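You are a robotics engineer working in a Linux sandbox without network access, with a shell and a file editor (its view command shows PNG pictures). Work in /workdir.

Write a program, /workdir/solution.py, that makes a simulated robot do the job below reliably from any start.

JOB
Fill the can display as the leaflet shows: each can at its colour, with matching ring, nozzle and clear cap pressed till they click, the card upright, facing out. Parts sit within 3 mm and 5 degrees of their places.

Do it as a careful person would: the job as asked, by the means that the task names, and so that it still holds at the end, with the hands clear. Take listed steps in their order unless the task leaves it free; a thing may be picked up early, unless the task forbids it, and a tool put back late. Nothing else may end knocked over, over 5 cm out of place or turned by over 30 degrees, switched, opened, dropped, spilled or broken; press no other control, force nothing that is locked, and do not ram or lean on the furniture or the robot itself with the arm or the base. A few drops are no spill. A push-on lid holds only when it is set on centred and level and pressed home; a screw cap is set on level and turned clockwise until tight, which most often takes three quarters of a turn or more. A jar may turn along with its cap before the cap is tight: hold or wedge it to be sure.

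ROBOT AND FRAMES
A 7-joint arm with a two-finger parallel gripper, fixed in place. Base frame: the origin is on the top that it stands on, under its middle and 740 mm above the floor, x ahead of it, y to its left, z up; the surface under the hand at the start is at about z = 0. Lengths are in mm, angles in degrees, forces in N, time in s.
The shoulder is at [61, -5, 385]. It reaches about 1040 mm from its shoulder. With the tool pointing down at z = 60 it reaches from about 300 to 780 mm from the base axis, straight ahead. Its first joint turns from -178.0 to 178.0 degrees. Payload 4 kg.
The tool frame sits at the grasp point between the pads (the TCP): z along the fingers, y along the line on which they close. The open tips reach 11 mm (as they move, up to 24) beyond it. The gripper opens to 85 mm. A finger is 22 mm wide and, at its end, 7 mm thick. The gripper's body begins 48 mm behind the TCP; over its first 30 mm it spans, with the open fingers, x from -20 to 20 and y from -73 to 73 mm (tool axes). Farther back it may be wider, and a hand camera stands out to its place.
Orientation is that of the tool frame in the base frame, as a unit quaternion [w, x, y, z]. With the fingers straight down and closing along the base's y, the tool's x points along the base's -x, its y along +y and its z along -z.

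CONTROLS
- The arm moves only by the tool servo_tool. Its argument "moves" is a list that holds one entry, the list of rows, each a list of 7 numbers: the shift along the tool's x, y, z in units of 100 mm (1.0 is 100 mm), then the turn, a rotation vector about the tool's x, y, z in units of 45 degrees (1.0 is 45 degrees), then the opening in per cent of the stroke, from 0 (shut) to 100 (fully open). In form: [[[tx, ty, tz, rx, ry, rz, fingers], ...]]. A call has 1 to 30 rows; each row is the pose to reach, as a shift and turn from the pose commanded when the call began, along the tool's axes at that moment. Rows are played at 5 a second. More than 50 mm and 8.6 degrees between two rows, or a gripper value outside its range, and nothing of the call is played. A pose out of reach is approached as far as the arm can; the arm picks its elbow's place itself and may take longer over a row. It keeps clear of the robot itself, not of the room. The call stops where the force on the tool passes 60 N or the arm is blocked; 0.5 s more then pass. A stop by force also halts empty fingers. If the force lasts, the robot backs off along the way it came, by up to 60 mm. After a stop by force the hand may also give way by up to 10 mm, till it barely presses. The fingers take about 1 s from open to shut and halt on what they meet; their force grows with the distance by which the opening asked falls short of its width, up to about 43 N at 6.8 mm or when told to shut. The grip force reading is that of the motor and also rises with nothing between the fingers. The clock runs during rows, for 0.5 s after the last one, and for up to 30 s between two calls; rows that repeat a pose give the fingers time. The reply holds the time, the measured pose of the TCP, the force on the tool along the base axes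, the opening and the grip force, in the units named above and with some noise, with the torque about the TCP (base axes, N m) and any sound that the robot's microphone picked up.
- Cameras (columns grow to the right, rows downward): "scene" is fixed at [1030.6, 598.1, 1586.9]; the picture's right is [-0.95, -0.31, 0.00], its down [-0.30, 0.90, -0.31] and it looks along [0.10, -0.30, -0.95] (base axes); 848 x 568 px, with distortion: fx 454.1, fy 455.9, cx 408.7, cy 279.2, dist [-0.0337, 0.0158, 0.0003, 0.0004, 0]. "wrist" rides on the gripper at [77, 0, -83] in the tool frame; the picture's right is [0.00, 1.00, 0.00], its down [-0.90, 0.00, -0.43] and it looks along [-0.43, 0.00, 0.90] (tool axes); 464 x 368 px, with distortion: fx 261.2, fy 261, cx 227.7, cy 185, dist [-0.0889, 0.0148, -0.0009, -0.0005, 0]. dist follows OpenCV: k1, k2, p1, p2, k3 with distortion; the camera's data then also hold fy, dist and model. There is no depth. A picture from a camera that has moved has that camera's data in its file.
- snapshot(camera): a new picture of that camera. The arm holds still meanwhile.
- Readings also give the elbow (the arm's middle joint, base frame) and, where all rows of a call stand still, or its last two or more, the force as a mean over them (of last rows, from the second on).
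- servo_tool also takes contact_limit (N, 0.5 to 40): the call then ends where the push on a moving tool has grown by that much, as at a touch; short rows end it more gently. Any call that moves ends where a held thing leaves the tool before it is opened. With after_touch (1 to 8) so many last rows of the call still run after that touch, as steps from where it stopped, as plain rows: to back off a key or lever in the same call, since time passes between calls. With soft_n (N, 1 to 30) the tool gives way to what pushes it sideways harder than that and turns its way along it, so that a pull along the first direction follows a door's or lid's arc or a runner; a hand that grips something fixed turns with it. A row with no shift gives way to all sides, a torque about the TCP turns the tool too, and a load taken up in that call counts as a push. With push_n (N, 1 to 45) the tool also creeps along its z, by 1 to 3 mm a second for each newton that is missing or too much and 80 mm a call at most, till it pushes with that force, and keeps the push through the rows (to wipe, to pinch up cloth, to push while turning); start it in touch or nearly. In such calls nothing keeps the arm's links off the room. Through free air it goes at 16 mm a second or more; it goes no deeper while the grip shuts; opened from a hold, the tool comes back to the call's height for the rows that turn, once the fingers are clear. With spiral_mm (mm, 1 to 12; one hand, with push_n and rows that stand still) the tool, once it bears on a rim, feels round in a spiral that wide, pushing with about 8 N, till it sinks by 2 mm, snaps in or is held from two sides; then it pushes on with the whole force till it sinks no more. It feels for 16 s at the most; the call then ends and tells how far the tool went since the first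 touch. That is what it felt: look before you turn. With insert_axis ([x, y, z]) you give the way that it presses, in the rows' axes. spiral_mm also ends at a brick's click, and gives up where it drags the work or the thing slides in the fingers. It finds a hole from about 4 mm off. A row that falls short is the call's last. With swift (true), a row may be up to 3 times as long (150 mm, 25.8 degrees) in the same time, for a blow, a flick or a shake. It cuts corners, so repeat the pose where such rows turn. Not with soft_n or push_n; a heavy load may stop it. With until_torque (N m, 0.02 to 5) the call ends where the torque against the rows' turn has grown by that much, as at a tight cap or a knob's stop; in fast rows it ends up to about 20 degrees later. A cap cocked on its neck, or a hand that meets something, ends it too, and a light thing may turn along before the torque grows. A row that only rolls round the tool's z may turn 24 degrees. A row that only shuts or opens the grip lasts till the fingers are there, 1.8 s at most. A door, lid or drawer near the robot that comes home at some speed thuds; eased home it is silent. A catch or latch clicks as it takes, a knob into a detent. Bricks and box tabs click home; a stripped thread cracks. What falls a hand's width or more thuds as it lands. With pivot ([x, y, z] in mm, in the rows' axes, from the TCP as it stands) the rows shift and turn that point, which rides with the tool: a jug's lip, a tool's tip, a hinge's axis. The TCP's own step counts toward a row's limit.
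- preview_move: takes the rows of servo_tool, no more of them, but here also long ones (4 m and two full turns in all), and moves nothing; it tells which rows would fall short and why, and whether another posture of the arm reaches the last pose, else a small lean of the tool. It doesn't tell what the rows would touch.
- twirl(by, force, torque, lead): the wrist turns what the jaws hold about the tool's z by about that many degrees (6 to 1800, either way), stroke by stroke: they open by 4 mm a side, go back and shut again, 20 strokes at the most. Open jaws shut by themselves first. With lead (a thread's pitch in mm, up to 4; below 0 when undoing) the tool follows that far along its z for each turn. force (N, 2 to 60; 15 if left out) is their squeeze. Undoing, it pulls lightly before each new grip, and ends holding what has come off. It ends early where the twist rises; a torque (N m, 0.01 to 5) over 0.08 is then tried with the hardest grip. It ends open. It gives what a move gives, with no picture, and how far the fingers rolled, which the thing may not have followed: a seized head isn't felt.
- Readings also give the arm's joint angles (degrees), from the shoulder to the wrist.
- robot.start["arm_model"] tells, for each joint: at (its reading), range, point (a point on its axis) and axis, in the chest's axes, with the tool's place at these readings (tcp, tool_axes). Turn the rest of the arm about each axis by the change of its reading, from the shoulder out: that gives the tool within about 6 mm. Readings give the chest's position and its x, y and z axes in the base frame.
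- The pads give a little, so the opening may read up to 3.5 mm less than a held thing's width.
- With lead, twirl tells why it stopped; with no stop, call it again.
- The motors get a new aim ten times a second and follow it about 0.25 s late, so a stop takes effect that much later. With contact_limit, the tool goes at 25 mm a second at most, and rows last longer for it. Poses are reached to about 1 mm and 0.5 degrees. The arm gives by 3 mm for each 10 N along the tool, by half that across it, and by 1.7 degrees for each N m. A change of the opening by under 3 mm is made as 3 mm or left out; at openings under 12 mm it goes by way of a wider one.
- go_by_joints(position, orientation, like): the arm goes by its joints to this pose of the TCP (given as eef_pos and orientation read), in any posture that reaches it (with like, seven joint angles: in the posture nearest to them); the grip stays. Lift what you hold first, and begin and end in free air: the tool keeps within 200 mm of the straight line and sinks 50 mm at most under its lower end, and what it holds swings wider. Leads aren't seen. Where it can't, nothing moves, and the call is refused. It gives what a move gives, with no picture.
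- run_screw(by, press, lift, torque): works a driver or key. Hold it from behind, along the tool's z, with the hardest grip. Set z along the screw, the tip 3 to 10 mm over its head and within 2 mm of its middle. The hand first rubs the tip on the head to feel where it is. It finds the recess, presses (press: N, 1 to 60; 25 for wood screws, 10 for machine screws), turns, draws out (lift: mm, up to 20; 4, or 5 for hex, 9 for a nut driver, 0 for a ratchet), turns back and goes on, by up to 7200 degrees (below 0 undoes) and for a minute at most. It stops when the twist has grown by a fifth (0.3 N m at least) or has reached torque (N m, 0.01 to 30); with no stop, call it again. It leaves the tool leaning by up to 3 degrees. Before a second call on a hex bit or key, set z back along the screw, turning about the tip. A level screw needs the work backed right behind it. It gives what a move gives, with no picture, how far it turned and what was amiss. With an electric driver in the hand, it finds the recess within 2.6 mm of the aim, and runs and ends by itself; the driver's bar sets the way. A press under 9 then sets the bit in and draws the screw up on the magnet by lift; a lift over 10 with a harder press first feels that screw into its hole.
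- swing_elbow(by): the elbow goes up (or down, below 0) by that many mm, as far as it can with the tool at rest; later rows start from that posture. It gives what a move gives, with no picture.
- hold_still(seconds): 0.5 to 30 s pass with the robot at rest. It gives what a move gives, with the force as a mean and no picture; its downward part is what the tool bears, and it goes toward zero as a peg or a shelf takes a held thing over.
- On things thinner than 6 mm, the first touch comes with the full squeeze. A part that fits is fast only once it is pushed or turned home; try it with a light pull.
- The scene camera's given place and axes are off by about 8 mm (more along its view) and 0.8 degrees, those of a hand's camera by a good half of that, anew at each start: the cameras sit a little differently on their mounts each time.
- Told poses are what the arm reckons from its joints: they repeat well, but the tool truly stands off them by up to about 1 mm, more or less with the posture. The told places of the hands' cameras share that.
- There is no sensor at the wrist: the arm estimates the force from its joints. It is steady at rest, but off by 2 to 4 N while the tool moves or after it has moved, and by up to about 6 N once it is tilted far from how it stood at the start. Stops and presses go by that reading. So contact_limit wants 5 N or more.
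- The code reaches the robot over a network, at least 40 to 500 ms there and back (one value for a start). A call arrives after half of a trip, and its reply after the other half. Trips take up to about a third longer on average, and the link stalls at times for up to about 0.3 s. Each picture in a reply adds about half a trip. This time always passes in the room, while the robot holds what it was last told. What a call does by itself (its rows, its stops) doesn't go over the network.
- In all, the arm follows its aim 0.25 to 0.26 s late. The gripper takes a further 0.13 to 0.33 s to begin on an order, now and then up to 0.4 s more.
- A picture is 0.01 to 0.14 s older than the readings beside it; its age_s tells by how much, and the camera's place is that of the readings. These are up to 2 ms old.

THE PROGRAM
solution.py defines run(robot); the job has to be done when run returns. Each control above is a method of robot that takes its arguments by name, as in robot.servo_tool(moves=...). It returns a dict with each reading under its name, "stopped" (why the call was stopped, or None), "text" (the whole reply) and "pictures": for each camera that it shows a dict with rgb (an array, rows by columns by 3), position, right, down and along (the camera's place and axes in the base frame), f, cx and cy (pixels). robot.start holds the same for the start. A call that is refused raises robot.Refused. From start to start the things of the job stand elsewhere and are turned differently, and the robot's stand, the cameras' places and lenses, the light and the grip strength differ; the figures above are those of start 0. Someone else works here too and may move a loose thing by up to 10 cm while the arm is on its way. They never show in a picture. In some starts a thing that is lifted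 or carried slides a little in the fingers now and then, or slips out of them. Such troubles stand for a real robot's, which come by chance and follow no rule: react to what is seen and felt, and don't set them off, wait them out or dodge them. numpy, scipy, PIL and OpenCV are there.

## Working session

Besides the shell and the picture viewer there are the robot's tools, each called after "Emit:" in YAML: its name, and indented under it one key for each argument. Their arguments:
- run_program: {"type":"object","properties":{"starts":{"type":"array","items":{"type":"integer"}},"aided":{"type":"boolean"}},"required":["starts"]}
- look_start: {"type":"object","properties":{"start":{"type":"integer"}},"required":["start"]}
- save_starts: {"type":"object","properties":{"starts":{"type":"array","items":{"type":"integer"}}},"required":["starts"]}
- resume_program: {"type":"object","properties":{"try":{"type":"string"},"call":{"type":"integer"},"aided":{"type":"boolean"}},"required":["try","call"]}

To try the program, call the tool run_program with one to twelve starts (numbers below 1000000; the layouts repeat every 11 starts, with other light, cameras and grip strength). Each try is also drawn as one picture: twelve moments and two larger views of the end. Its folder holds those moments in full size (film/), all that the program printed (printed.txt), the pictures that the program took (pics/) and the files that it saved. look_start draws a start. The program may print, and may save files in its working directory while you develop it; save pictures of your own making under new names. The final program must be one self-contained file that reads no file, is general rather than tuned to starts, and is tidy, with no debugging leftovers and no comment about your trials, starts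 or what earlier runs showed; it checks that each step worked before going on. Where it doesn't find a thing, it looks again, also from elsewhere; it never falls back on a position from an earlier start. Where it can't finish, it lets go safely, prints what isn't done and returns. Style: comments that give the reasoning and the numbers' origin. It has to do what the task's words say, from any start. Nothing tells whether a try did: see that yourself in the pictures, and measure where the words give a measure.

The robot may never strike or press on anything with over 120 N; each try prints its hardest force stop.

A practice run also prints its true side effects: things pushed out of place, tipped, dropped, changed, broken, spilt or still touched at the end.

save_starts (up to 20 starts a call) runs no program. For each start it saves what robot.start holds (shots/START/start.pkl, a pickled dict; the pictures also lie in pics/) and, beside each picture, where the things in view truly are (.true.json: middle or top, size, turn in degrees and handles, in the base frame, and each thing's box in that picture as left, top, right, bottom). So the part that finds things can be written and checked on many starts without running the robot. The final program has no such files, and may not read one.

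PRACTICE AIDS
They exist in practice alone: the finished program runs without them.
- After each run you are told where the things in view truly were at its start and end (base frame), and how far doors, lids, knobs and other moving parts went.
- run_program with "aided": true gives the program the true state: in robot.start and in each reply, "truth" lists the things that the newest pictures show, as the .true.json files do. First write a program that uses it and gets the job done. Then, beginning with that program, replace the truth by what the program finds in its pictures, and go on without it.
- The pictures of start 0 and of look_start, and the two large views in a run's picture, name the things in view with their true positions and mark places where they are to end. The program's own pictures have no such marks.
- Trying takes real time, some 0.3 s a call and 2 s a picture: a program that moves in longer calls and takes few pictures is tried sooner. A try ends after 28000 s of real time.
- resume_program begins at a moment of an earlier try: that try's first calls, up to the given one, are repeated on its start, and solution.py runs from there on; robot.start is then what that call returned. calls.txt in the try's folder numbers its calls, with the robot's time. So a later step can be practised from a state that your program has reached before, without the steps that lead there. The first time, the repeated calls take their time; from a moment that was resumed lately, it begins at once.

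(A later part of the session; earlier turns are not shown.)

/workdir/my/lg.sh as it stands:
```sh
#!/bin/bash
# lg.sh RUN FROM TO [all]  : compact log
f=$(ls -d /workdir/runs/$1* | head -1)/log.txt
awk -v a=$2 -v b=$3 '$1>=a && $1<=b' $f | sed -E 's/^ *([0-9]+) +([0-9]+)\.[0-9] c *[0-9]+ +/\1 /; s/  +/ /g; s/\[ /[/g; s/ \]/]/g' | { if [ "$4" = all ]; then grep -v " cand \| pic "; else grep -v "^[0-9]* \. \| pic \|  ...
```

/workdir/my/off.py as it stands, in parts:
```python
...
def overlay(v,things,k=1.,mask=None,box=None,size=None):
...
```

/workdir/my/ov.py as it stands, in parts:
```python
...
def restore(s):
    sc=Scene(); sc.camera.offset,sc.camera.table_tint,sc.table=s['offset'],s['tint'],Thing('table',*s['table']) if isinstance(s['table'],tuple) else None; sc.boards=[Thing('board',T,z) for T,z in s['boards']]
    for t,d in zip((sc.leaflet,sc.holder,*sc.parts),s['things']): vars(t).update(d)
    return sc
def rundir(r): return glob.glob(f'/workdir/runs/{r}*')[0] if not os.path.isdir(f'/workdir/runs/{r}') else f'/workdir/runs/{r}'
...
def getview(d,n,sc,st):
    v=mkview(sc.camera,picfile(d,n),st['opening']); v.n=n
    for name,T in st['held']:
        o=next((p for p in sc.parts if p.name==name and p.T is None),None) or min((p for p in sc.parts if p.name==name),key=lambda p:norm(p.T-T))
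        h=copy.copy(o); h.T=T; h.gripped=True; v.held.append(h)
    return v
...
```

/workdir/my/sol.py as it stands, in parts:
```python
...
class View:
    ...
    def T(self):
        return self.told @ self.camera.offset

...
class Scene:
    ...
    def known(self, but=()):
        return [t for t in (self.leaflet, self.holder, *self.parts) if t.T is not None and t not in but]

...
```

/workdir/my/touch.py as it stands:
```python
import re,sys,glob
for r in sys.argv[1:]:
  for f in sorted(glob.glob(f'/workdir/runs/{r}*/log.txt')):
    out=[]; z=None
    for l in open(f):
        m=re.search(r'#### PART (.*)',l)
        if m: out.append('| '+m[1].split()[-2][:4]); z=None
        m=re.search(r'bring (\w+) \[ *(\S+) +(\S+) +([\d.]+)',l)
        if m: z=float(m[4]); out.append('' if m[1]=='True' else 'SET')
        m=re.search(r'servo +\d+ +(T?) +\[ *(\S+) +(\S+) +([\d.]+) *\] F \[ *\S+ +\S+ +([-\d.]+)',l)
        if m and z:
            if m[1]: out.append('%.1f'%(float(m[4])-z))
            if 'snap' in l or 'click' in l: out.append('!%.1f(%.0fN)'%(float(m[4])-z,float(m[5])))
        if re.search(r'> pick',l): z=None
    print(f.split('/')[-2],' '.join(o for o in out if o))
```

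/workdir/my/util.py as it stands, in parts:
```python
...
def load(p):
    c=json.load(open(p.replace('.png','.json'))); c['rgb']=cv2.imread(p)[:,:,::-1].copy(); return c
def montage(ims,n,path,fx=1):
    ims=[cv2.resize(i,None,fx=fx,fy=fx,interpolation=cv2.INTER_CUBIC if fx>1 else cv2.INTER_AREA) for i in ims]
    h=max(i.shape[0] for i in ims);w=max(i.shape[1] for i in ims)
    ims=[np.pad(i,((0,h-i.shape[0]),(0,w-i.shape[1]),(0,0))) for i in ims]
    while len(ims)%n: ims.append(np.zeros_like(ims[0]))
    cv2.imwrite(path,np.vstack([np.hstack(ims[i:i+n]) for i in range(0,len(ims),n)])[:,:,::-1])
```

Emit:
run_program:
  starts: [12,16,18,20]
  aided: true

```text
start 12: the program ran to its end; ended at 1521 s after 803 calls; force stops 0; side effects: none; picture: runs/018_start12/film.png
truly, at the start (base frame, mm): can display holder middle [682.0, 90.0, 15.0], turned 124.0 degrees; red pocket can middle [806.0, -217.0, 71.0], turned -42.0 degrees; yellow pocket can middle [874.0, -147.0, 71.0], turned -116.0 degrees; green pocket can middle [656.0, -76.0, 22.0], turned -136.0 degrees; blue pocket can middle [787.0, -94.0, 71.0], turned -129.0 degrees; display card middle [909.0, -89.0, 41.0], turned 135.0 degrees; red colour ring middle [506.0, 250.0, 14.0], turned 57.0 degrees; spray nozzle middle [526.0, 330.0, 16.0], turned 135.0 degrees; clear overcap middle [467.0, 406.0, 28.0], turned 160.0 degrees; yellow colour ring middle [415.0, 88.0, 14.0], turned 93.0 degrees; spray nozzle middle [471.0, 276.0, 16.0], turned 135.0 degrees; clear overcap middle [407.0, 346.0, 28.0], turned -92.0 degrees; green colour ring middle [571.0, 285.0, 14.0], turned 135.0 degrees; spray nozzle middle [417.0, 222.0, 16.0], turned 135.0 degrees; clear overcap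 middle [298.0, 317.0, 20.0], turned -173.0 degrees; blue colour ring middle [455.0, 196.0, 14.0], turned -60.0 degrees
truly, at the end (base frame, mm): can display holder middle [683.0, 90.0, 15.0], turned 124.0 degrees; red pocket can middle [728.0, -10.0, 71.0], turned -16.0 degrees; yellow pocket can middle [688.0, 50.0, 71.0], turned -140.0 degrees; green pocket can middle [648.0, 110.0, 71.0], turned 48.0 degrees; blue pocket can middle [608.0, 169.0, 71.0], turned -138.0 degrees; display card middle [330.0, 420.0, 33.0], turned -123.0 degrees; red colour ring middle [728.0, -10.0, 118.0], turned 68.0 degrees; clear overcap middle [608.0, 169.0, 128.0], turned 107.0 degrees; yellow colour ring middle [688.0, 50.0, 118.0], turned 79.0 degrees; clear overcap middle [648.0, 110.0, 128.0], turned -150.0 degrees; green colour ring middle [648.0, 110.0, 118.0], turned 109.0 degrees; clear overcap middle [688.0, 50.0, 128.0], turned 122.0 degrees; blue colour ring middle [608.0, 169.0, 118.0], turned -40.0 degrees; clear overcap middle [728.0, -10.0, 128.0], turned 21.0 degrees; can display leaflet middle [420.0, -182.0, 133.0], turned 127.0 degrees; can board middle [845.0, -152.0, 10.0], turned 135.0 degrees
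the green can slipped out of the fingers; trying again
the green can slipped out of the fingers; trying again
the card slipped out of the fingers; trying again
the card is nowhere to be seen; trying again
it_part
    may_insert = self.pick(part)
  File "solution.py", line 1827, in g
    try: r=f(self,*a,**k)
           ~^^^^^^^^^^^^^
  File "solution.py", line 1547, in pick
    self.inspect(part)
    ~~~~~~~~~~~~^^^^^^
  File "solution.py", line 1827, in g
    try: r=f(self,*a,**k)
           ~^^^^^^^^^^^^^
  File "solution.py", line 1505, in inspect
    self.search(part)
    ~~~~~~~~~~~^^^^^^
  File "solution.py", line 1831, in g
    if _D.troubles>=_MAXT: raise RuntimeError('too many troubles')
                           ^^^^^^^^^^^^^^^^^^^^^^^^^^^^^^^^^^^^^^^
RuntimeError: too many troubles

start 16: the program ran to its end; ended at 288 s after 109 calls; force stops 1, the hardest at 60 N; side effects: cd board right tipped; cd holder on the floor; cd board right on the floor; cd ring0 on the floor; cd nozzle0 on the floor; cd cap0 on the floor; picture: runs/018_start16/film.png
truly, at the start (base frame, mm): can display holder middle [622.0, 51.0, 15.0], turned -8.0 degrees; red pocket can middle [819.0, -224.0, 71.0], turned 79.0 degrees; yellow pocket can middle [889.0, -304.0, 63.0], turned 169.0 degrees; green pocket can middle [741.0, -165.0, 71.0], turned 121.0 degrees; blue pocket can middle [790.0, -103.0, 71.0], turned 162.0 degrees; display card middle [896.0, -50.0, 41.0], turned 138.0 degrees; red colour ring middle [511.0, 221.0, 14.0], turned 17.0 degrees; spray nozzle middle [526.0, 331.0, 16.0], turned 135.0 degrees; clear overcap middle [432.0, 407.0, 26.0], turned -29.0 degrees; yellow colour ring middle [383.0, 117.0, 14.0], turned 27.0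 degrees; spray nozzle middle [501.0, 296.0, 16.0], turned -47.0 degrees; clear overcap middle [296.0, 313.0, 20.0], turned -146.0 degrees; green colour ring middle [628.0, 283.0, 10.0], turned 45.0 degrees; spray nozzle middle [422.0, 197.0, 16.0], turned 162.0 degrees; clear overcap middle [363.0, 257.0, 28.0], turned 49.0 degrees; blue colour ring middle [448.0, 151.0, 14.0], turned -83.0 degrees
truly, at the end (base frame, mm): can display holder middle [831.0, 365.0, -725.0], turned -56.0 degrees; red pocket can middle [821.0, -231.0, 71.0], turned 74.0 degrees; yellow pocket can middle [889.0, -304.0, 63.0], turned 169.0 degrees; green pocket can middle [748.0, -166.0, 71.0], turned 117.0 degrees; blue pocket can middle [802.0, -107.0, 71.0], turned 157.0 degrees; display card middle [911.0, -62.0, 41.0], turned 133.0 degrees; red colour ring middle [-137.0, 495.0, -720.0], turned -177.0 degrees; clear overcap middle [-94.0, 231.0, -717.0], turned -83.0 degrees; yellow colour ring middle [1103.0, 924.0, -734.0], turned -38.0 degrees; clear overcap middle [276.0, 340.0, 20.0], turned -101.0 degrees; green colour ring middle [695.0, 371.0, -734.0], turned -24.0 degrees; blue colour ring middle [945.0, 844.0, -734.0], turned -95.0 degrees; spray nozzle middle [211.0, 222.0, 7.0], turned -22.0 degrees; clear overcap middle [189.0, 176.0, 20.0], turned 131.0 degrees
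Stopped: the holder is nowhere to be seen.
Not done: red can, yellow can, green can, blue can, red ring, yellow ring, green ring, blue ring, nozzle, nozzle, nozzle, nozzle, cap, cap, cap, cap, card.

start 18: the program ran to its end; ended at 832 s after 442 calls; force stops 0; side effects: none; picture: runs/018_start18/film.png
truly, at the start (base frame, mm): can display holder middle [384.0, 344.0, 15.0], turned 71.0 degrees; red pocket can middle [281.0, -119.0, 22.0], turned -179.0 degrees; yellow pocket can middle [363.0, -72.0, 63.0], turned 46.0 degrees; green pocket can middle [267.0, 132.0, 71.0], turned 137.0 degrees; blue pocket can middle [392.0, 132.0, 71.0], turned 112.0 degrees; display card middle [441.0, 49.0, 41.0], turned 87.0 degrees; red colour ring middle [364.0, 550.0, 14.0], turned -74.0 degrees; spray nozzle middle [456.0, 612.0, 16.0], turned 90.0 degrees; clear overcap middle [415.0, 759.0, 20.0], turned 4.0 degrees; yellow colour ring middle [225.0, 548.0, 14.0], turned 90.0 degrees; spray nozzle middle [369.0, 617.0, 16.0], turned 145.0 degrees; clear overcap middle [456.0, 693.0, 28.0], turned 5.0 degrees; green colour ring middle [456.0, 548.0, 14.0], turned 90.0 degrees; spray nozzle middle [302.0, 612.0, 16.0], turned 90.0 degrees; clear overcap middle [254.0, 676.0, 28.0], turned -45.0 degrees; blue colour ring middle [302.0, 548.0, 14.0], turned 90.0 degrees
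truly, at the end (base frame, mm): can display holder middle [384.0, 344.0, 15.0], turned 71.0 degrees; red pocket can middle [332.0, 248.0, 71.0], turned -151.0 degrees; yellow pocket can middle [356.0, 316.0, 71.0], turned 101.0 degrees; green pocket can middle [379.0, 384.0, 71.0], turned 168.0 degrees; blue pocket can middle [402.0, 452.0, 71.0], turned 150.0 degrees; display card middle [441.0, 49.0, 41.0], turned 87.0 degrees; red colour ring middle [332.0, 248.0, 118.0], turned -93.0 degrees; spray nozzle middle [456.0, 612.0, 16.0], turned 90.0 degrees; clear overcap middle [415.0, 759.0, 20.0], turned 4.0 degrees; yellow colour ring middle [356.0, 316.0, 118.0], turned 114.0 degrees; spray nozzle middle [369.0, 617.0, 16.0], turned 145.0 degrees; clear overcap middle [456.0, 693.0, 28.0], turned 4.0 degrees; green colour ring middle [379.0, 384.0, 118.0], turned 91.0 degrees; spray nozzle middle [392.0, 271.0, 37.0], turned 44.0 degrees; clear overcap middle [254.0, 676.0, 28.0], turned -45.0 degrees; blue colour ring middle [402.0, 452.0, 118.0], turned 104.0 degrees
the fingers met something beside the yellow ring; trying again
the nozzle did not click; trying again
the fingers did not close on the nozzle; trying again
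the fingers did not close on the nozzle; trying again
)
         ~~~~^^^
  File "solution.py", line 1768, in run
    job.fill()
    ~~~~~~~~^^
  File "solution.py", line 1752, in fill
    self.fit_part(part)
    ~~~~~~~~~~~~~^^^^^^
  File "solution.py", line 1868, in _fit_part
    log('#### PART',p.name,p.pocket); _fp(j,p)
                                      ~~~^^^^^
  File "solution.py", line 1734, in fit_part
    may_insert = self.pick(part)
  File "solution.py", line 1831, in g
    if _D.troubles>=_MAXT: raise RuntimeError('too many troubles')
                           ^^^^^^^^^^^^^^^^^^^^^^^^^^^^^^^^^^^^^^^
RuntimeError: too many troubles

start 20: the program ran to its end; ended at 1471 s after 793 calls; force stops 0; side effects: none; picture: runs/018_start20/film.png
truly, at the start (base frame, mm): can display holder middle [592.0, 117.0, 15.0], turned -150.0 degrees; red pocket can middle [822.0, -307.0, 22.0], turned 43.0 degrees; yellow pocket can middle [833.0, -211.0, 63.0], turned -49.0 degrees; green pocket can middle [677.0, -131.0, 71.0], turned 142.0 degrees; blue pocket can middle [748.0, -48.0, 71.0], turned -135.0 degrees; display card middle [838.0, -18.0, 41.0], turned 135.0 degrees; red colour ring middle [446.0, 302.0, 14.0], turned 135.0 degrees; clear overcap middle [392.0, 471.0, 28.0], turned -150.0 degrees; yellow colour ring middle [360.0, 118.0, 6.0], turned 42.0 degrees; clear overcap middle [268.0, 392.0, 25.0], turned 12.0 degrees; green colour ring middle [517.0, 408.0, 10.0], turned 34.0 degrees; spray nozzle middle [366.0, 282.0, 16.0], turned 131.0 degrees; clear overcap middle [180.0, 344.0, 20.0], turned -179.0 degrees; blue colour ring middle [400.0, 203.0, 12.0], turned -24.0 degrees; spray nozzle middle [279.0,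 204.0, 16.0], turned 152.0 degrees; clear overcap middle [219.0, 176.0, 20.0], turned -108.0 degrees
truly, at the end (base frame, mm): can display holder middle [592.0, 117.0, 15.0], turned -150.0 degrees; red pocket can middle [695.0, 156.0, 71.0], turned 59.0 degrees; yellow pocket can middle [632.0, 119.0, 71.0], turned 16.0 degrees; green pocket can middle [569.0, 83.0, 71.0], turned 173.0 degrees; blue pocket can middle [508.0, 47.0, 71.0], turned -135.0 degrees; display card middle [567.0, 149.0, 52.0], turned -150.0 degrees; red colour ring middle [695.0, 156.0, 118.0], turned 106.0 degrees; spray nozzle middle [508.0, 47.0, 134.0], turned 119.0 degrees; clear overcap middle [508.0, 47.0, 128.0], turned 147.0 degrees; yellow colour ring middle [632.0, 119.0, 118.0], turned 1.0 degrees; spray nozzle middle [569.0, 83.0, 134.0], turned 13.0 degrees; clear overcap middle [569.0, 83.0, 128.0], turned -107.0 degrees; green colour ring middle [569.0, 83.0, 118.0], turned -1.0 degrees; spray nozzle middle [632.0, 119.0, 134.0], turned 106.0 degrees; clear overcap middle [632.0, 119.0, 128.0], turned 136.0 degrees; blue colour ring middle [508.0, 47.0, 118.0], turned -15.0 degrees
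the blue can slipped out of the fingers; trying again
the blue can slipped out of the fingers; trying again
the red can slipped out of the fingers; trying again
The display is filled.
```

```bash
cd /workdir/my; W=200 ./lg.sh 018_start16 0 60 all | head -70
```

```text
0 > survey
1 . servo 2 [486.3 -260.3 342.9] F [0.2 -0.1 -0.1] op 85.2 g 0.1 q 
1 > sweep
2 . servo 4 [486.4 -260.2 399.9] F [1.3 0. 0.5] op 85.2 g 0.0 q 
3 . go_by [554.2 -1.3 402.4] F [0.6 1.1 -1.7] op 85.2 g 0.0 q [16 27 28 74 -12 82 -138] 
4 . go_by [505.3 23.4 406.4] F [1.5 1. -1.2] op 85.2 g 0.1 q [8 -3 4 124 1 18 -1] 
6 . go_by [389. 17.4 424.2] F [0.7 -0.2 -0.8] op 85.2 g 0.2 q [8 -5 5 109 0 65 0] 
8 . go_by [326.5 193.6 423.6] F [0.1 0.3 -0.6] op 85.2 g 0.1 q [31 -4 -5 108 0 65 1] 
10 . go_by [315.7 365.4 406.6] F [0.6 -0.7 -1.8] op 85.2 g 0.1 q [48 -3 -6 124 -2 18 2] 
12 . go_by [446.1 222.6 406.4] F [1.5 1.7 -1.1] op 85.2 g 0.1 q [35 -3 5 124 0 18 0] 
13 > search_holder
14 . go_by [548.1 104.8 215.4] F [0.3 1.5 0.] op 85.2 g 0.1 q [21 45 -1 79 18 69 45] 
16 . go_by [366.9 152.9 243.] F [1.8 -0.3 -0.3] op 85.2 g 0.1 q [52 23 -3 125 46 48 44] 
18 . go_by [447.1 26.6 334.1] F [-0.7 0.8 -3.4] op 85.2 g 0.1 q [10 14 0 105 9 60 1] 
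19 . go_by [511.3 -145.3 545.5] F [0.2 0.1 -1.6] op 85.2 g 0.1 q [-31 5 4 85 -28 71 -41] 
20 . go_by [519.5 -150.8 188.5] F [1.7 1. -1.5] op 85.2 g 0.1 q [-34 50 0 82 -28 71 -41] 
22 . go_by [415.3 -275.6 235.] F [1.4 2.5 -3.7] op 85.2 g 0.1 q [-41 32 2 97 -9 54 -57] 
24 . go_by [535.2 -248.4 215.1] F [0. 1. -1.] op 85.2 g 0.1 q [-26 56 -1 56 4 88 10] 
26 . go_by [477.8 -225.1 383.6] F [-0.1 0.9 -2.2] op 85.2 g 0.1 q [-27 30 -1 71 4 88 10] 
27 . go_by [376. -178.9 495.6] F [-0.1 -0.2 -1.2] op 85.2 g 0.0 q [-27 5 -1 85 4 88 10] 
28 . go_by [485.1 205.7 234.] F [0.2 1.1 0.3] op 85.2 g 0.1 q [22 36 -1 90 -4 60 -35] 
30 . go_by [457.7 325. 215.1] F [-0.1 0.9 -1.3] op 85.2 g 0.0 q [44 50 -1 67 11 80 26] 
32 . go_by [608.6 76.6 319.8] F [-0.2 2.1 -0.8] op 85.2 g 0.0 q [9 47 -1 53 4 92 -4] 
33 . go_by [579.8 -226.5 434.2] F [0.5 2.2 0.] op 85.2 g 0.0 q [-26 43 1 38 -5 104 -35] 
34 . go_by [678.6 -269.4 234.6] F [-0.4 0.2 -1.1] op 85.2 g 0.1 q [-25 68 2 22 -6 96 -34] 
36 . go_by [640.5 -279.5 225.8] F [1.3 0. -2.5] op 85.2 g 0.1 q [-31 54 3 55 -18 72 -63] 
37 . go_by [555.8 -274.4 215.4] F [1.6 0.2 -0.4] op 85.2 g 0.0 q [-38 41 1 88 -27 47 -93] 
39 . go_by [565.2 -267.1 603.6] F [1. 0.2 -2.1] op 85.2 g 0.1 q [-36 5 3 85 -28 48 -92] 
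40 . go_by [706.6 -61.7 433.] F [1.4 1.6 0.] op 85.2 g 0.1 q [-13 33 -1 62 -16 66 -75] 
41 . go_by [690.3 179.7 234.1] F [0. 0.9 -0.1] op 85.2 g 0.1 q [13 60 0 40 -6 84 -57] 
43 . go_by [650.2 183.7 223.9] F [0.5 0.4 -0.8] op 85.2 g 0.1 q [11 47 1 72 -16 57 -90] 
44 . go_by [573.3 143.2 215.9] F [1.1 -0.6 0.1] op 85.2 g 0.0 q [10 33 2 104 -26 29 -122] 
46 . go_by [492.7 -361.3 583.7] F [0.7 1. -2.1] op 85.2 g 0.1 q [-41 5 5 85 -15 47 -18] 
47 . go_by [241.3 -108.4 222.9] F [4.9 -4.9 20.1] op 85.2 g 0.1 q [-46 18 -1 132 -13 48 -19] 
49 . go_by [240. -109. 272.1] F [-0.6 1.3 -2.4] op 85.2 g 0.0 q [-46 11 0 127 -12 59 -21] 
50 . go_by [268. -13.3 267.] F [-2.6 -0.5 2.] op 85.2 g 0.5 q [-6 13 0 125 -1 60 -2] 
51 . go_by [265.7 91.9 269.9] F [1.9 -6.8 13.1] op 85.6 g 0.3 q [33 14 -1 123 9 61 16] 
52 . go_by [261.9 85.6 263.1] F [-0.5 2.5 3.6] op 85.2 g 0.1 q [33 15 -1 124 9 60 14] the force on the tool passed its limit at 60 N (the readings are from after the stop); the commanded pose is now t
53 . go_by [552.1 141.7 249.2] F [-3.4 0.5 5.3] op 85.6 g 0.2 q [23 38 0 83 13 64 66] thud, thud, thud, thud
54 . go_by [794.1 80.2 222.7] F [-3.6 2.6 8.9] op 85.2 g 0.2 q [12 62 -2 41 20 67 115] thud, thud, thud, thud
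56 . go_by [735.8 72.9 422.6] F [-0.6 1.6 -0.6] op 85.2 g 0.1 q [13 47 -1 36 18 86 122] 
57 . go_by [705.4 -172.3 363.4] F [0.5 1.7 -2.4] op 85.2 g 0.1 q [-29 52 1 42 -33 87 -89] 
58 . go_by [762.3 -187.1 243.5] F [0.9 0.6 -0.8] op 85.2 g 0.0 q [-28 68 1 29 -33 83 -88] 
60 . go_by [526.1 -321. 240.1] F [0. -0.8 -1.5] op 85.2 g 0.0 q [-42 44 2 73 -18 66 -45] 
```

View /workdir/runs/018_start16/film.png

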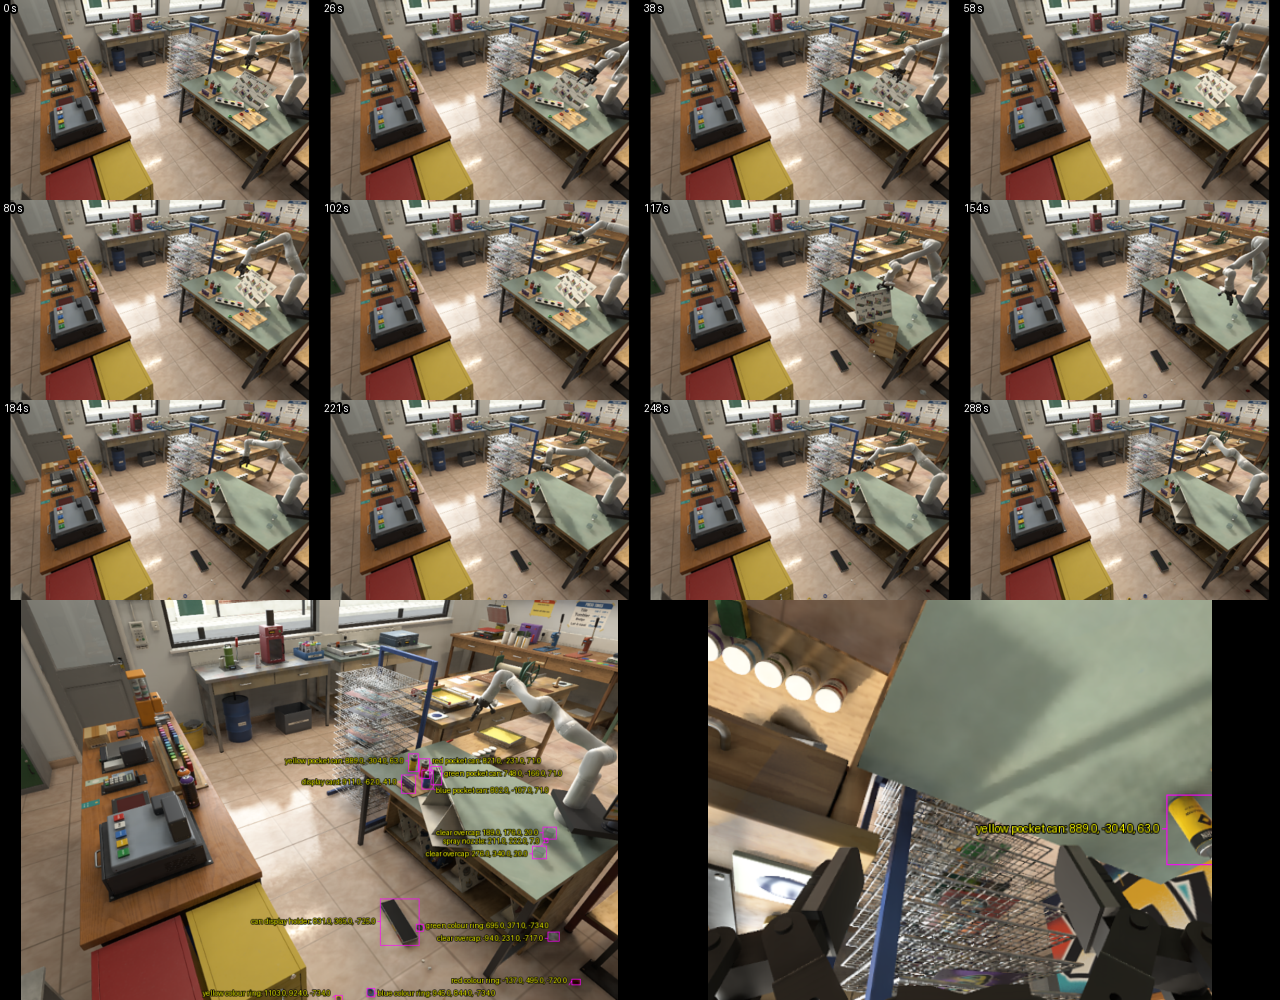

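```bash
cd /workdir/my; cat > t24.py <<'E'
from ov import *
d=rundir('018_start16'); S=pickle.load(open(d+'/states.pkl','rb')); ims=[]
for n in (5,7,9,11,13,15):
    st=S[n]; sc=restore(S[15]); v=getview(d,n,sc,st); ims.append(overlay(v,sc.known()+[sc.table],1))
print(S[15]['tint']*100,[S[n]['tint']*100 for n in (5,7,9,11,13)],sc.table.T[:3,3],sc.table.size,sc.leaflet.T[:3,3])
montage(ims,3,'a.png')
E
python t24.py; cat t12.py
```

```text
[ -5.8 -13.1] [array([ -6., -13.]), array([ -6.1, -13.1]), array([ -5.8, -13.1]), array([ -5.8, -13.1]), array([ -5.8, -13.1])] [529.1 -68.2   0. ] [1249.   753.8    0. ] [592.2 111.1  -0. ]
# offline survey on a run's pictures: python t12.py RUN NPICS
from ov import *
def survey(run,n):
    d=rundir(run); fs=sorted(glob.glob(d+'/pics/*wrist.png'),key=lambda f:int(os.path.basename(f).split('_')[0]))
    fs=[f for f in fs if not os.path.basename(f).startswith('000')][:n]
    sc=Scene(); vs=[mkview(sc.camera,f) for f in fs]
    sc.find_table(vs[:8]); sc.find_leaflet(vs[:8]); sc.find_holder(vs[:8]); sc.calibrate(vs[:12]); sc.find_boards(vs)
    for p in sc.parts[:4]: sc.find(p,vs)
    return sc,vs
if __name__=='__main__':
    sc,vs=survey(sys.argv[1],int(sys.argv[2])); s=int(sys.argv[1].split('start')[1])
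    pickle.dump((sc,vs),open('sv.pkl','wb'))
    Scene.report_candidate=lambda s,p,pl,score,pr,vi: print('   cand',pl,p.centre.round(),'y%.0f s%.0f p%.2f v%.1f'%(np.degrees(np.arctan2(p.T[1,0],p.T[0,0])),score,pr,vi))
    sc.find(sc.card,vs); t=truth(s)[5]; print(t['centre'])
    sc.card.T=on_surface([*t['centre'][:2],8],t['yaw']); ims=[]
    for v in vs:
        if v.shows(sc.card.centre,2000):
            print(v.name[-14:],norm(v.T[:3,3]-sc.card.centre).round(),sc.presence(sc.card,[v])); ims.append(zoom(v,sc.card,mask=sc.masks(sc.card,[v])[0],px=280))
    montage(ims,5,'a.png')
```

View /workdir/my/a.png

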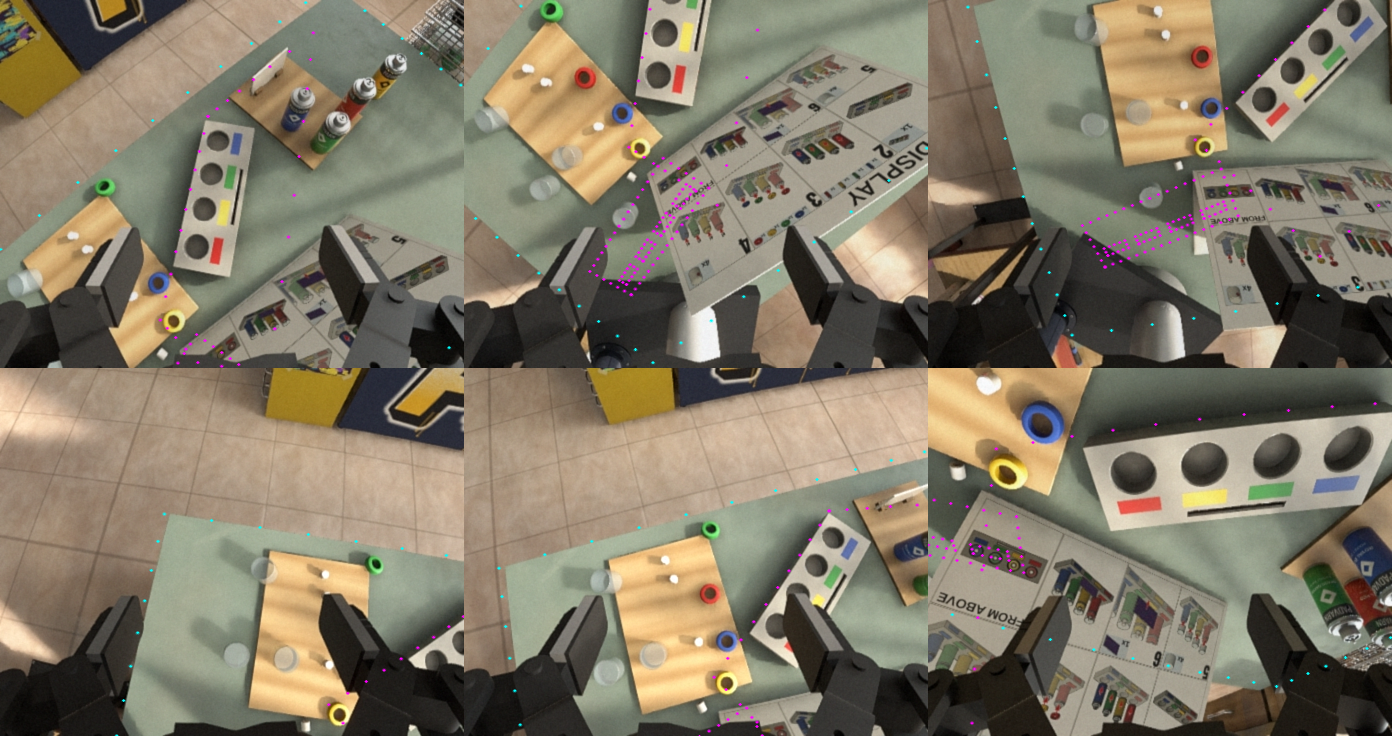

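```bash
cd /workdir/my; python touch.py 018; W=175 ./lg.sh 018_start12 30 150 all | grep -v "servo 3\|display True\|^[0-9]* place\|> inspect" | head -110
```

```text
018_start12 | can -0.7 | can -0.1 | can 0.0 | can 0.3 | ring 0.9 10.8 !9.2(17N) | ring 1.0 11.2 !9.9(18N) | ring 0.8 11.1 !9.8(17N) | ring 0.8 !-0.7(21N) | nozz 5.1 !-0.3(11N) | nozz 2.3 !-1.6(8N) | nozz 5.2 !-0.1(8N) | nozz 4.0 !-0.2(10N) | cap 0.9 !-0.5(12N) | cap 0.7 !-0.6(13N) | cap 0.6 !-0.8(14N) | cap -0.4 !-0.4(-1N) | card SET -0.1
018_start16 
018_start18 | can 0.2 | can 0.8 | can 0.2 | can 0.3 | ring 11.5 0.4 !-0.7(18N) | ring 0.8 !-0.9(18N) | ring 0.7 !-0.6(19N) | ring 1.0 !-0.6(16N) | nozz 11.3 7.3 !0.8(10N) | nozz 3.7 8.2
018_start20 | can 0.1 | can 4.9 | can 0.6 | can SET 0.1 -0.9 | ring 11.5 11.9 11.9 13.4 13.4 12.5 13.3 0.5 !-0.6(17N) | ring 0.2 !0.2(-1N) | ring 1.1 !-0.4(21N) | ring 0.4 !-1.7(15N) | nozz 5.6 !0.0(11N) | nozz 7.0 5.6 !-0.1(8N) | nozz 4.6 !0.0(9N) | nozz 4.6 !-0.1(9N) | cap 0.6 !-0.6(15N) | cap -0.4 !-0.4(-1N) | cap 14.2 13.8 1.0 !-0.4(14N) | cap -0.4 !-0.4(-0N) | card SET 0.0 SET -0.2 SET -0.2 11.4 9.1 9.0 9.1 7.4 5.6 5.3 5.5 5.3 4.3
30 . go_by [718.2 -271.1 211.3] F [0.2 0.3 -0.8] op 85.2 g 0.1 q [-30 62 2 42 -22 72 -98] 
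31 find ['red can [805.6 -216.8 70.5] t0 y-1 ERR [-0.4 0.2 -0.5] tilt 0/0']
31 find ['yellow can [873.4 -147.6 70.5] t0 y-1 ERR [-0.6 -0.6 -0.5] tilt 0/0']
31 find ['green can [654.9 -75.9 22.5] t90 y-137 ERR [-1.1 0.1 0.5] tilt 90/90']
31 find ['blue can [786.6 -94.8 70.5] t0 y6 ERR [-0.4 -0.8 -0.5] tilt 0/0']
31 find ['card [913.8 -91.1 32.5] t0 y135 ERR [4.8 -2.1 -8.5] tilt 0/0 dyaw-0.3']
31 find ['red ring [505.5 249. 14.] t0 y1 ERR [-0.5 -1. -0.] tilt 0/0']
31 find ['yellow ring [415.4 87. 14.] t0 y1 ERR [0.4 -1. 0.] tilt 0/0']
31 find ['green ring [571.6 284.4 14.] t0 y-1 ERR [0.6 -0.6 0.] tilt 0/0']
31 find ['blue ring [455.3 195.9 14.] t0 y1 ERR [0.3 -0.1 -0.] tilt 0/0']
31 find ['nozzle [417.3 220.1 16.] t0 y2 ERR [0.3 -1.9 -0.] tilt 0/0', 'nozzle [526.5 328.7 16.] t0 y-1 ERR [0.5 -1.3 0.] tilt 0/0', 'nozzle [471.5 274.4 16.] t0 y-1 ERR [0.5 
31 find ['cap [467.4 406.4 27.5] t0 y-0 ERR [0.4 0.4 -0.5] tilt 0/0', 'cap [297.6 317.1 19.5] t0 y1 ERR [-0.4 0.1 -0.5] tilt 0/0', 'cap [275.8 97.7 19.5] t0 y-0 ERR [-22.2 -21
32 . go_by [525.5 347.6 211.4] F [-1.6 -0.2 -0.1] op 85.2 g 0.1 q [26 51 -1 67 -20 69 -64] 
34 . go_by [356.8 76. 203.8] F [0. -0.1 0.4] op 85.2 g 0.0 q [6 30 -1 113 -8 55 -16] 
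35 find ['red can [805.6 -216.8 70.5] t0 y1 ERR [-0.4 0.2 -0.5] tilt 0/0']
35 find ['yellow can [873.4 -147.6 70.5] t0 y-3 ERR [-0.6 -0.6 -0.5] tilt 0/0']
35 find ['green can [654.9 -75.9 22.5] t90 y43 ERR [-1.1 0.1 0.5] tilt 90/90']
35 find ['blue can [786.6 -94.8 70.5] t0 y-4 ERR [-0.4 -0.8 -0.5] tilt 0/0']
35 find ['card [908.1 -88.9 40.5] t0 y135 ERR [-0.9 0.1 -0.5] tilt 0/0 dyaw-0.1']
35 find ['red ring [505.5 249.1 14.] t0 y1 ERR [-0.5 -0.9 0.] tilt 0/0']
35 find ['yellow ring [415.2 87.3 14.] t0 y-0 ERR [0.2 -0.7 0.] tilt 0/0']
35 find ['green ring [571.6 284.4 14.] t0 y-3 ERR [0.6 -0.6 0.] tilt 0/0']
35 find ['blue ring [455.4 195.9 14.] t0 y-1 ERR [0.4 -0.1 0.] tilt 0/0']
35 find ['nozzle [526.2 329.2 16.] t0 y-0 ERR [0.2 -0.8 0.] tilt 0/0', 'nozzle [471.3 274.9 16.] t0 y0 ERR [0.3 -1.1 0.] tilt 0/0', 'nozzle [363.5 165.3 21.] t37 y2 ERR [-53.5
35 find ['cap [297.4 317.2 19.5] t0 y0 ERR [-0.6 0.2 -0.5] tilt 0/0', 'cap [467.6 406.5 27.5] t0 y-0 ERR [0.6 0.5 -0.5] tilt 0/0', 'cap [275.7 97.8 19.5] t0 y-0 ERR [-22.3 -21
35 #### PART green can green
35 > pick green can
36 . servo 2 [356.9 76.1 203.6] F [-0.3 -0.1 0.2] op 85.2 g 0.1 q 
37 . go_by [657.5 -85.2 154.2] F [-0.8 0.8 0.1] op 85.2 g 0.1 q [-11 56 1 65 -8 63 -60] 
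39 . go_by [617.3 -86.3 149.4] F [-0.6 0. -0.7] op 85.2 g 0.0 q [-14 42 1 102 -30 21 -124] 
40 = green can [655.7 -76.5 22.5] t90 y44 ERR [-0.3 -0.5 0.5] tilt 90/90 pres [0.91, 0.84]
40 take c3.2 [634.3 -54.5 30.2] lean50 head-226 q [16. 60. 0. 109. -71. -45. 14.]
41 . servo 2 [617.4 -86.2 149.1] F [-0.4 -0.1 -0.9] op 61.2 g 0.0 q 
42 . go_by [634.3 -54.5 140.3] F [0.8 -0.2 -0.7] op 61.2 g 0.0 q [17 53 2 111 -77 -42 21] 
43 . go_by [634.1 -54. 89.8] F [-0.6 -0.6 -0.3] op 61.2 g 0.1 q [18 60 2 109 -72 -44 13] 
46 . servo 17 T [634.3 -55. 30.1] F [-1. -0.8 -0.8] op 61.2 g 0.1 q 
49 . servo 2 [634.4 -54.9 30.2] F [-1. -0.8 -0.6] op 44.4 g 29.3 q 
49 took [53.7 -0. 76.5] pitch -140.2
50 . servo 8 [633.7 -55. 126.4] F [0.6 -0.6 -2.2] op 29.3 g 0.8 q stopped in row 5: the held thing left the tool; the commanded pose is now the measured one 
50 !! TROUBLE the green can slipped out of the fingers
50 > pick green can
51 . servo 2 [633.9 -55. 126.3] F [0.2 -0.6 -2.1] op 85.2 g 0.0 q 
51 > search green can
52 . go_by [699.4 118.1 153.7] F [-0.6 -0.7 0.2] op 85.2 g 0.1 q [10 47 1 98 -30 5 62] 
53 . go_by [605.1 -5.9 234.7] F [-1.4 -0.2 -0.8] op 85.2 g 0.0 q [3 39 0 84 7 54 113] 
55 . go_by [690.9 -55.4 233.9] F [0.4 -0.5 -0.9] op 85.2 g 0.0 q [-5 59 1 42 0 86 5] 
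57 . go_by [633.4 -163.7 216.1] F [-1.3 -0.8 -0.1] op 85.2 g 0.0 q [-25 55 0 58 -19 77 -58] 
58 find ['green can [653.8 -71.4 22.5] t90 y-135 ERR [-0.2 0.6 -0.5] tilt 90/90']
59 . go_by [658.6 -79.3 154.6] F [-0.8 -1.2 -0.1] op 85.2 g 0.1 q [-10 57 0 62 -6 66 -47] 
61 . go_by [620.3 -91.4 150.] F [-1. -0.2 -0.8] op 85.2 g 0.0 q [-17 44 0 97 -32 28 -106] 
62 = green can [654.2 -71.5 22.5] t90 y-134 ERR [0.2 0.5 -0.5] tilt 90/90 pres [0.9, 0.94]
62 take c3.2 [632.2 -50.1 30.2] lean50 head-224 q [16. 60. 0. 110. -69. -46. 12.]
63 . servo 2 [620.2 -91.2 149.6] F [-1. -0.1 -0.6] op 61.2 g 0.0 q 
64 . go_by [632. -50. 140.] F [0.2 -1.3 -1.9] op 61.2 g 0.1 q [17 52 2 112 -74 -42 19] 
65 . go_by [631.9 -50.2 89.8] F [-1. -1.6 -0.4] op 61.2 g 0.0 q [17 59 2 110 -68 -44 11] 
68 . servo 17 T [633.1 -50.7 29.9] F [-0.8 -2.2 -0.9] op 61.2 g 0.1 q 
71 . servo 2 [633.2 -50.6 30.] F [-0.6 -1.9 -0.7] op 44.9 g 29.6 q 
71 took [54.1 -0. 76.] pitch -139.9
72 . servo 8 [631.9 -50.6 114.8] F [-0.6 -0.4 -1.5] op 0.0 g 5.9 q stopped in row 4: the held thing left the tool; the commanded pose is now the measured one 
72 !! TROUBLE the green can slipped out of the fingers
72 > pick green can
73 . servo 2 [631.8 -50.7 115.] F [-0.2 -0.5 -0.7] op 85.2 g 0.0 q 
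73 > search green can
74 . go_by [692.6 120. 145.3] F [-1.5 -0.8 0.] op 85.2 g 0.1 q [10 47 0 98 -28 5 61] 
75 . go_by [603.3 -1.3 234.6] F [-0.9 -1. -0.8] op 85.2 g 0.2 q [3 38 0 85 7 54 113] 
77 . go_by [688.9 -50.1 234.4] F [-2.1 -0.5 0.2] op 85.2 g 0.0 q [-4 59 2 43 -1 86 5] 
79 . go_by [631.9 -158.7 215.2] F [-0.5 -1. 0.5] op 85.2 g 0.0 q [-24 54 2 59 -20 76 -58] 
80 find ['green can [645.6 -79.3 22.5] t90 y-134 ERR [-0.4 -0.3 -0.5] tilt 90/90']
81 . go_by [650.5 -87.5 154.8] F [-2. -1.1 -1.6] op 85.2 g 0.1 q [-11 56 2 64 -8 65 -45] 
83 . go_by [612.1 -98.6 149.4] F [-1.2 -1.3 -1.] op 85.2 g 0.1 q [-18 44 1 98 -34 29 -102] 
84 = green can [645.9 -79.3 22.5] t90 y46 ERR [-0.1 -0.3 -0.5] tilt 90/90 pres [0.89, 0.93]
84 take c3.0 [623.6 -58.2 30.2] lean50 head-224 q [15. 59. 0. 113. -65. -46. 10.]
85 . servo 2 [612.2 -98.7 149.4] F [-1. -1.2 -1.1] op 61.2 g 0.0 q 
86 . go_by [622.9 -57.8 139.4] F [-1.6 -0.5 -0.9] op 61.2 g 0.0 q [16 52 2 115 -70 -43 16] 
87 . go_by [623.5 -57.9 89.8] F [-0.8 -0.8 0.] op 61.2 g 0.1 q [16 59 2 113 -65 -45 8] 
90 . servo 17 T [624.5 -58.2 29.9] F [-2.1 -1.6 -1.6] op 61.2 g 0.0 q 
93 . servo 2 [624.4 -58.2 30.] F [-2.2 -1.5 -1.4] op 44.9 g 29.6 q 
93 took [54.2 0. 76.3] pitch -140.0
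94 . servo 4 [624.3 -58.2 90.1] F [-0.9 0. -2.5] op 44.9 g 28.9 q 
94 > deliver green can True
94 bring True [649. 116.5 101.3] lean40 head-101 q [26. 73. 0. 35. 31. 97. 49.]
95 . go_by [623. -59.6 140.] F [-1.7 -1.9 -3.1] op 44.9 g 29.6 q [16 52 2 115 -70 -43 16] 
96 . go_by [665.3 292.6 144.9] F [-1.1 -1.2 -1.4] op 44.9 g 29.2 q [21 53 0 77 -18 33 36] 
97 . go_by [602. 107.1 368.4] F [-0.2 -1.5 -2.4] op 44.9 g 29.6 q [27 54 0 40 32 110 56] 
98 . go_by [649.2 115.7 168.2] F [-0.3 -0.7 -2.3] op 44.9 g 29.1 q [26 73 1 36 31 97 49] 
99 gripfit [0. 0.] p0 s[801.] | [0. 3.3] p0 s[804.] | [2.8 0.] p-0 s[854.] | [2.6 2.] p-3 s[948.]
99 grip [54.2 0. 76.3] pitch -140.0 green can [647.8 108.1 138.] t0 y-101 ERR [-0.2 0.1 -0.] tilt 0/0
99 > insert green can
100 . servo 4 [648.8 116.7 134.9] F [0.2 -1.5 -2.9] op 44.9 g 28.9 q 
101 gripfit [0. 0.] p0 s[809.] | [0. 3.3] p0 s[762.] | [-3. 7.4] p-0 s[854.] | [2.3 1.9] p-3 s[942.]
101 grip [54.2 0. 76.3] pitch -140.0 green can [647.5 108.3 104.5] t0 y-101 ERR [-0.5 -0.7 -0.5] tilt 0/0
103 . servo 13 T [649.1 116.6 100.6] F [-0.2 -0.5 -0.7] op 44.9 g 29.1 q stopped in row 12: the force on the tool changed by as much as was asked; the commanded pose now lies 
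103 > leave green can True
104 . servo 2 [649. 116.6 100.5] F [0. -1.1 -0.9] op 56.9 g 0.1 q 
105 . servo 5 [648.6 116.9 178.5] F [-1.6 -1.6 -0.6] op 56.9 g 0.0 q 
106 #### PART blue can blue
106 > pick blue can
107 . servo 2 [648.5 116.9 178.1] F [-1.4 -1.5 -0.8] op 85.2 g 0.0 q 
108 . go_by [776.3 -57. 197.4] F [0.4 -0.7 0.2] op 85.2 g 0.1 q [3 66 -1 37 22 74 96] 
110 . go_by [766.3 -95.1 201.7] F [-1.5 -0.9 -0.8] op 85.2 g 0.0 q [-8 63 0 40 -1 71 8] 
111 = blue can [786.6 -94.2 70.5] t0 y1 ERR [-0.4 -0.2 -0.5] tilt 0/0 pres [0.72, 0.73]
111 take c0.4 [785.4 -94.2 98.9] lean10 head-181 q [-8. 64. 0. 43. -1. 64. 8.]
112 . servo 2 [766.4 -95. 201.6] F [-1.4 -0.8 -0.8] op 61.2 g 0.0 q 
113 . go_by [785.2 -94.2 178.2] F [-0.4 -1.7 -0.9] op 61.2 g 0.1 q [-8 64 0 43 -2 64 8] 
116 . servo 22 T [786.2 -94.3 98.7] F [-0.7 -0.7 -0.2] op 61.2 g 0.0 q 
119 . servo 2 [786.2 -94.4 98.9] F [-0.8 -0.6 -0.1] op 44.9 g 29.6 q 
119 took [-14.6 -0. 89.7] pitch 170.1
120 . servo 7 [785.4 -94. 243.3] F [-2.2 0.3 -1.3] op 44.9 g 29.3 q 
120 > deliver blue can True
120 bring True [606.5 169.1 98.9] lean10 head-191 q [20. 45. 0. 88. 8. 39. -37.]
```

```bash
cd /workdir/my; grep -n "TROUBLE\|PART card" ../runs/018_start12/log.txt ../runs/018_start20/log.txt ../runs/018_start18/log.txt | cut -c1-160; n=$(grep "PART card" ../runs/018_start12/log.txt | head -1 | awk '{print $1}'); W=175 ./lg.sh 018_start12 $n $((n+48)) all | grep -v "display True\|> inspect"
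```

```text
../runs/018_start12/log.txt:141:  50  162.0 c  56   !! TROUBLE the green can slipped out of the fingers
../runs/018_start12/log.txt:174:  72  209.7 c  58   !! TROUBLE the green can slipped out of the fingers
../runs/018_start12/log.txt:1033: 620 1060.9 c  85  #### PART card None
../runs/018_start12/log.txt:1075: 648 1126.6 c  87     !! TROUBLE the card slipped out of the fingers
../runs/018_start12/log.txt:1177: 727 1325.7 c 100     !! TROUBLE the card is nowhere to be seen
../runs/018_start12/log.txt:1275: 803 1520.7 c 113     !! TROUBLE the card is nowhere to be seen
../runs/018_start20/log.txt:226: 105  261.6 c  58   !! TROUBLE the blue can slipped out of the fingers
../runs/018_start20/log.txt:258: 126  307.4 c  59   !! TROUBLE the blue can slipped out of the fingers
../runs/018_start20/log.txt:390: 206  482.2 c  70   !! TROUBLE the red can slipped out of the fingers
../runs/018_start20/log.txt:1151: 684 1292.1 c 108  #### PART card None
../runs/018_start18/log.txt:326: 155  340.5 c  63   !! TROUBLE the fingers met something beside the yellow ring
../runs/018_start18/log.txt:683: 387  721.4 c  72     !! TROUBLE the nozzle did not click
../runs/018_start18/log.txt:705: 402  748.0 c  73   !! TROUBLE the fingers did not close on the nozzle
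../runs/018_start18/log.txt:731: 421  788.2 c  74   !! TROUBLE the fingers did not close on the nozzle
../runs/018_start18/log.txt:759: 442  832.1 c  76   !! TROUBLE the hand met something on its way
620 #### PART card None
620 > pick card
621 . servo 2 [608.7 169.2 193.9] F [-0.3 -1.6 -0.6] op 85.2 g 0.1 q 
622 . go_by [609.9 168.3 394.2] F [-0.9 -1.1 -0.5] op 85.2 g 0.0 q [17 38 1 54 0 88 -28] 
623 . go_by [872. -110.4 136.9] F [-1.9 -0.4 -0.5] op 85.2 g 0.1 q [-16 73 1 38 -31 50 -118] 
625 . go_by [852.3 -32.8 289.2] F [0.3 -1.3 -0.4] op 85.2 g 0.0 q [6 61 -1 35 28 66 120] 
626 . go_by [852.3 -32.8 169.3] F [-0.8 -1.5 0.7] op 85.2 g 0.1 q [8 67 1 44 31 52 112] 
627 = card [908. -88.9 40.5] t0 y135 ERR [-1. 0.1 -0.5] tilt 0/0 dyaw0.0 pres [1.0, 0.94]
627 take c9.2 [898. -78.9 79.5] lean30 head-225 q [2. 83. 0. 15. 24. 63. -55.]
628 . servo 2 [852.5 -33.2 168.9] F [-0. -1.4 0.3] op 19.9 g 0.1 q 
629 . go_by [897.9 -78.9 129.3] F [-0.7 -1.2 -1.3] op 19.9 g 0.1 q [2 83 1 15 23 63 -54] 
630 place card [908.8 -89.1 40.5] t0 y135 ERR [-0.2 -0.1 -0.5] tilt 0/0 dyaw-0.0 pres 1.00 1.00
631 . servo 3 [898.8 -79.2 129.] F [-0.5 -1.2 -0.8] op 19.9 g 0.1 q 
632 . servo 15 T [898.9 -78.8 79.1] F [0.1 -1.1 0.1] op 19.9 g 0.0 q 
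633 place card [908.9 -89.4 40.5] t0 y135 ERR [-0.1 -0.4 -0.5] tilt 0/0 dyaw-0.0 pres 1.00 1.00
634 . servo 3 [898.9 -78.8 79.3] F [0.1 -1.1 0.2] op 19.9 g 0.1 q 
635 . servo 2 [898.9 -78.8 79.1] F [0.2 -1.2 -0.6] op 4.1 g 26.2 q 
635 took [-23.2 0. 68.8] pitch 149.8
636 . servo 4 [898.7 -79.2 139.2] F [-0.5 -1.9 0.2] op 4.1 g 26.0 q 
636 > deliver card True
636 bring False [322.1 407.8 71.1] lean30 head-123 q [57. 40. 0. 129. 0. -20. 0.]
637 . go_by [831.5 -74.6 259.1] F [0. -2.1 -0.9] op 4.1 g 26.2 q [4 58 3 46 23 57 -58] 
638 . go_by [644.6 313.4 148.] F [-0.9 -1.1 -1.7] op 4.1 g 26.5 q [30 50 0 88 15 19 -31] 
639 . go_by [322. 407.8 128.3] F [-0.2 -1.7 -1.1] op 4.1 g 26.7 q [58 40 1 129 1 -20 -1] 
640 grip [-23.2 0. 68.8] pitch 149.8 card [330.3 419.8 90.] t0 y-123 ERR [0.3 0.8 -0.] tilt 0/0 dyaw0.2
640 > set_down card
641 . servo 4 [322.1 407.5 83.] F [-0.2 -1.6 -1.] op 4.1 g 25.5 q 
642 . servo 7 T [322.7 408.6 71.] F [-1.4 -2.1 1.3] op 4.1 g 25.8 q stopped in row 6: the force on the tool changed by as much as was asked; the commanded pose now lies on the
642 > regrip_card 0.0
643 . servo 2 [322.7 408.6 70.9] F [-1.1 -1.7 0.7] op 13.9 g 0.1 q 
644 . servo 7 [331.3 421.5 79.3] F [-0.8 -1.1 0.] op 13.9 g 0.2 q 
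646 . servo 3 [330.9 420.3 79.3] F [-1.2 -1. -0.2] op 13.9 g 0.1 q 
647 . servo 2 [330.9 420.3 79.2] F [-1.1 -0.9 -0.1] op 4.1 g 26.2 q 
647 took [-1.1 -0. 79.2] pitch 179.9
648 . servo 4 [330.1 420.7 139.5] F [-0.4 -1.4 -0.8] op 0.0 g 23.9 q stopped in row 4: the held thing left the tool; the commanded pose is now the measured one 
648 !! TROUBLE the card slipped out of the fingers
648 > pick card
649 . servo 2 [330.2 420.6 139.2] F [-0.4 -1.3 -0.7] op 85.2 g 0.0 q 
649 > search card
650 . go_by [385.7 435.7 234.2] F [0.3 -0.6 -0.6] op 85.2 g 0.1 q [51 44 0 73 -5 68 -34] 
652 . go_by [358.6 316.3 216.1] F [-1. -0.1 -0.8] op 85.2 g 0.1 q [34 28 1 115 -34 36 -80] 
654 . go_by [425.8 380.8 208.4] F [-0.8 -1.6 0.1] op 85.2 g 0.0 q [32 46 0 82 -28 64 -61] 
655 . go_by [475.8 381.2 187.6] F [-0.9 0. -0.2] op 85.2 g 0.1 q [30 64 -1 49 -22 90 -41] 
656 find ['card None']
657 . go_by [484.5 454.8 234.3] F [-0.6 -1.5 -2.1] op 85.2 g 0.2 q [45 56 0 48 -4 82 -30] 
659 . go_by [457.5 334.8 215.8] F [-0.6 -1. -0.8] op 85.2 g 0.1 q [30 37 2 96 -29 46 -84] 
660 find ['card None']
661 . go_by [286.6 363.1 215.2] F [0.3 -0.6 0.1] op 85.2 g 0.1 q [43 31 0 109 -29 44 -67] 
663 . go_by [361. 440.1 187.7] F [-1. -1.1 -0.7] op 85.2 g 0.1 q [42 60 -2 58 -20 87 -38] 
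664 find ['card None']
665 . go_by [484.9 234.6 234.6] F [-0.7 -1.1 0.] op 85.2 g 0.1 q [28 38 0 85 -2 63 -11] 
667 . go_by [457.8 114.9 215.6] F [-0.7 -1.4 0.] op 85.2 g 0.0 q [2 31 1 108 -27 49 -57] 
668 find ['card None']
```

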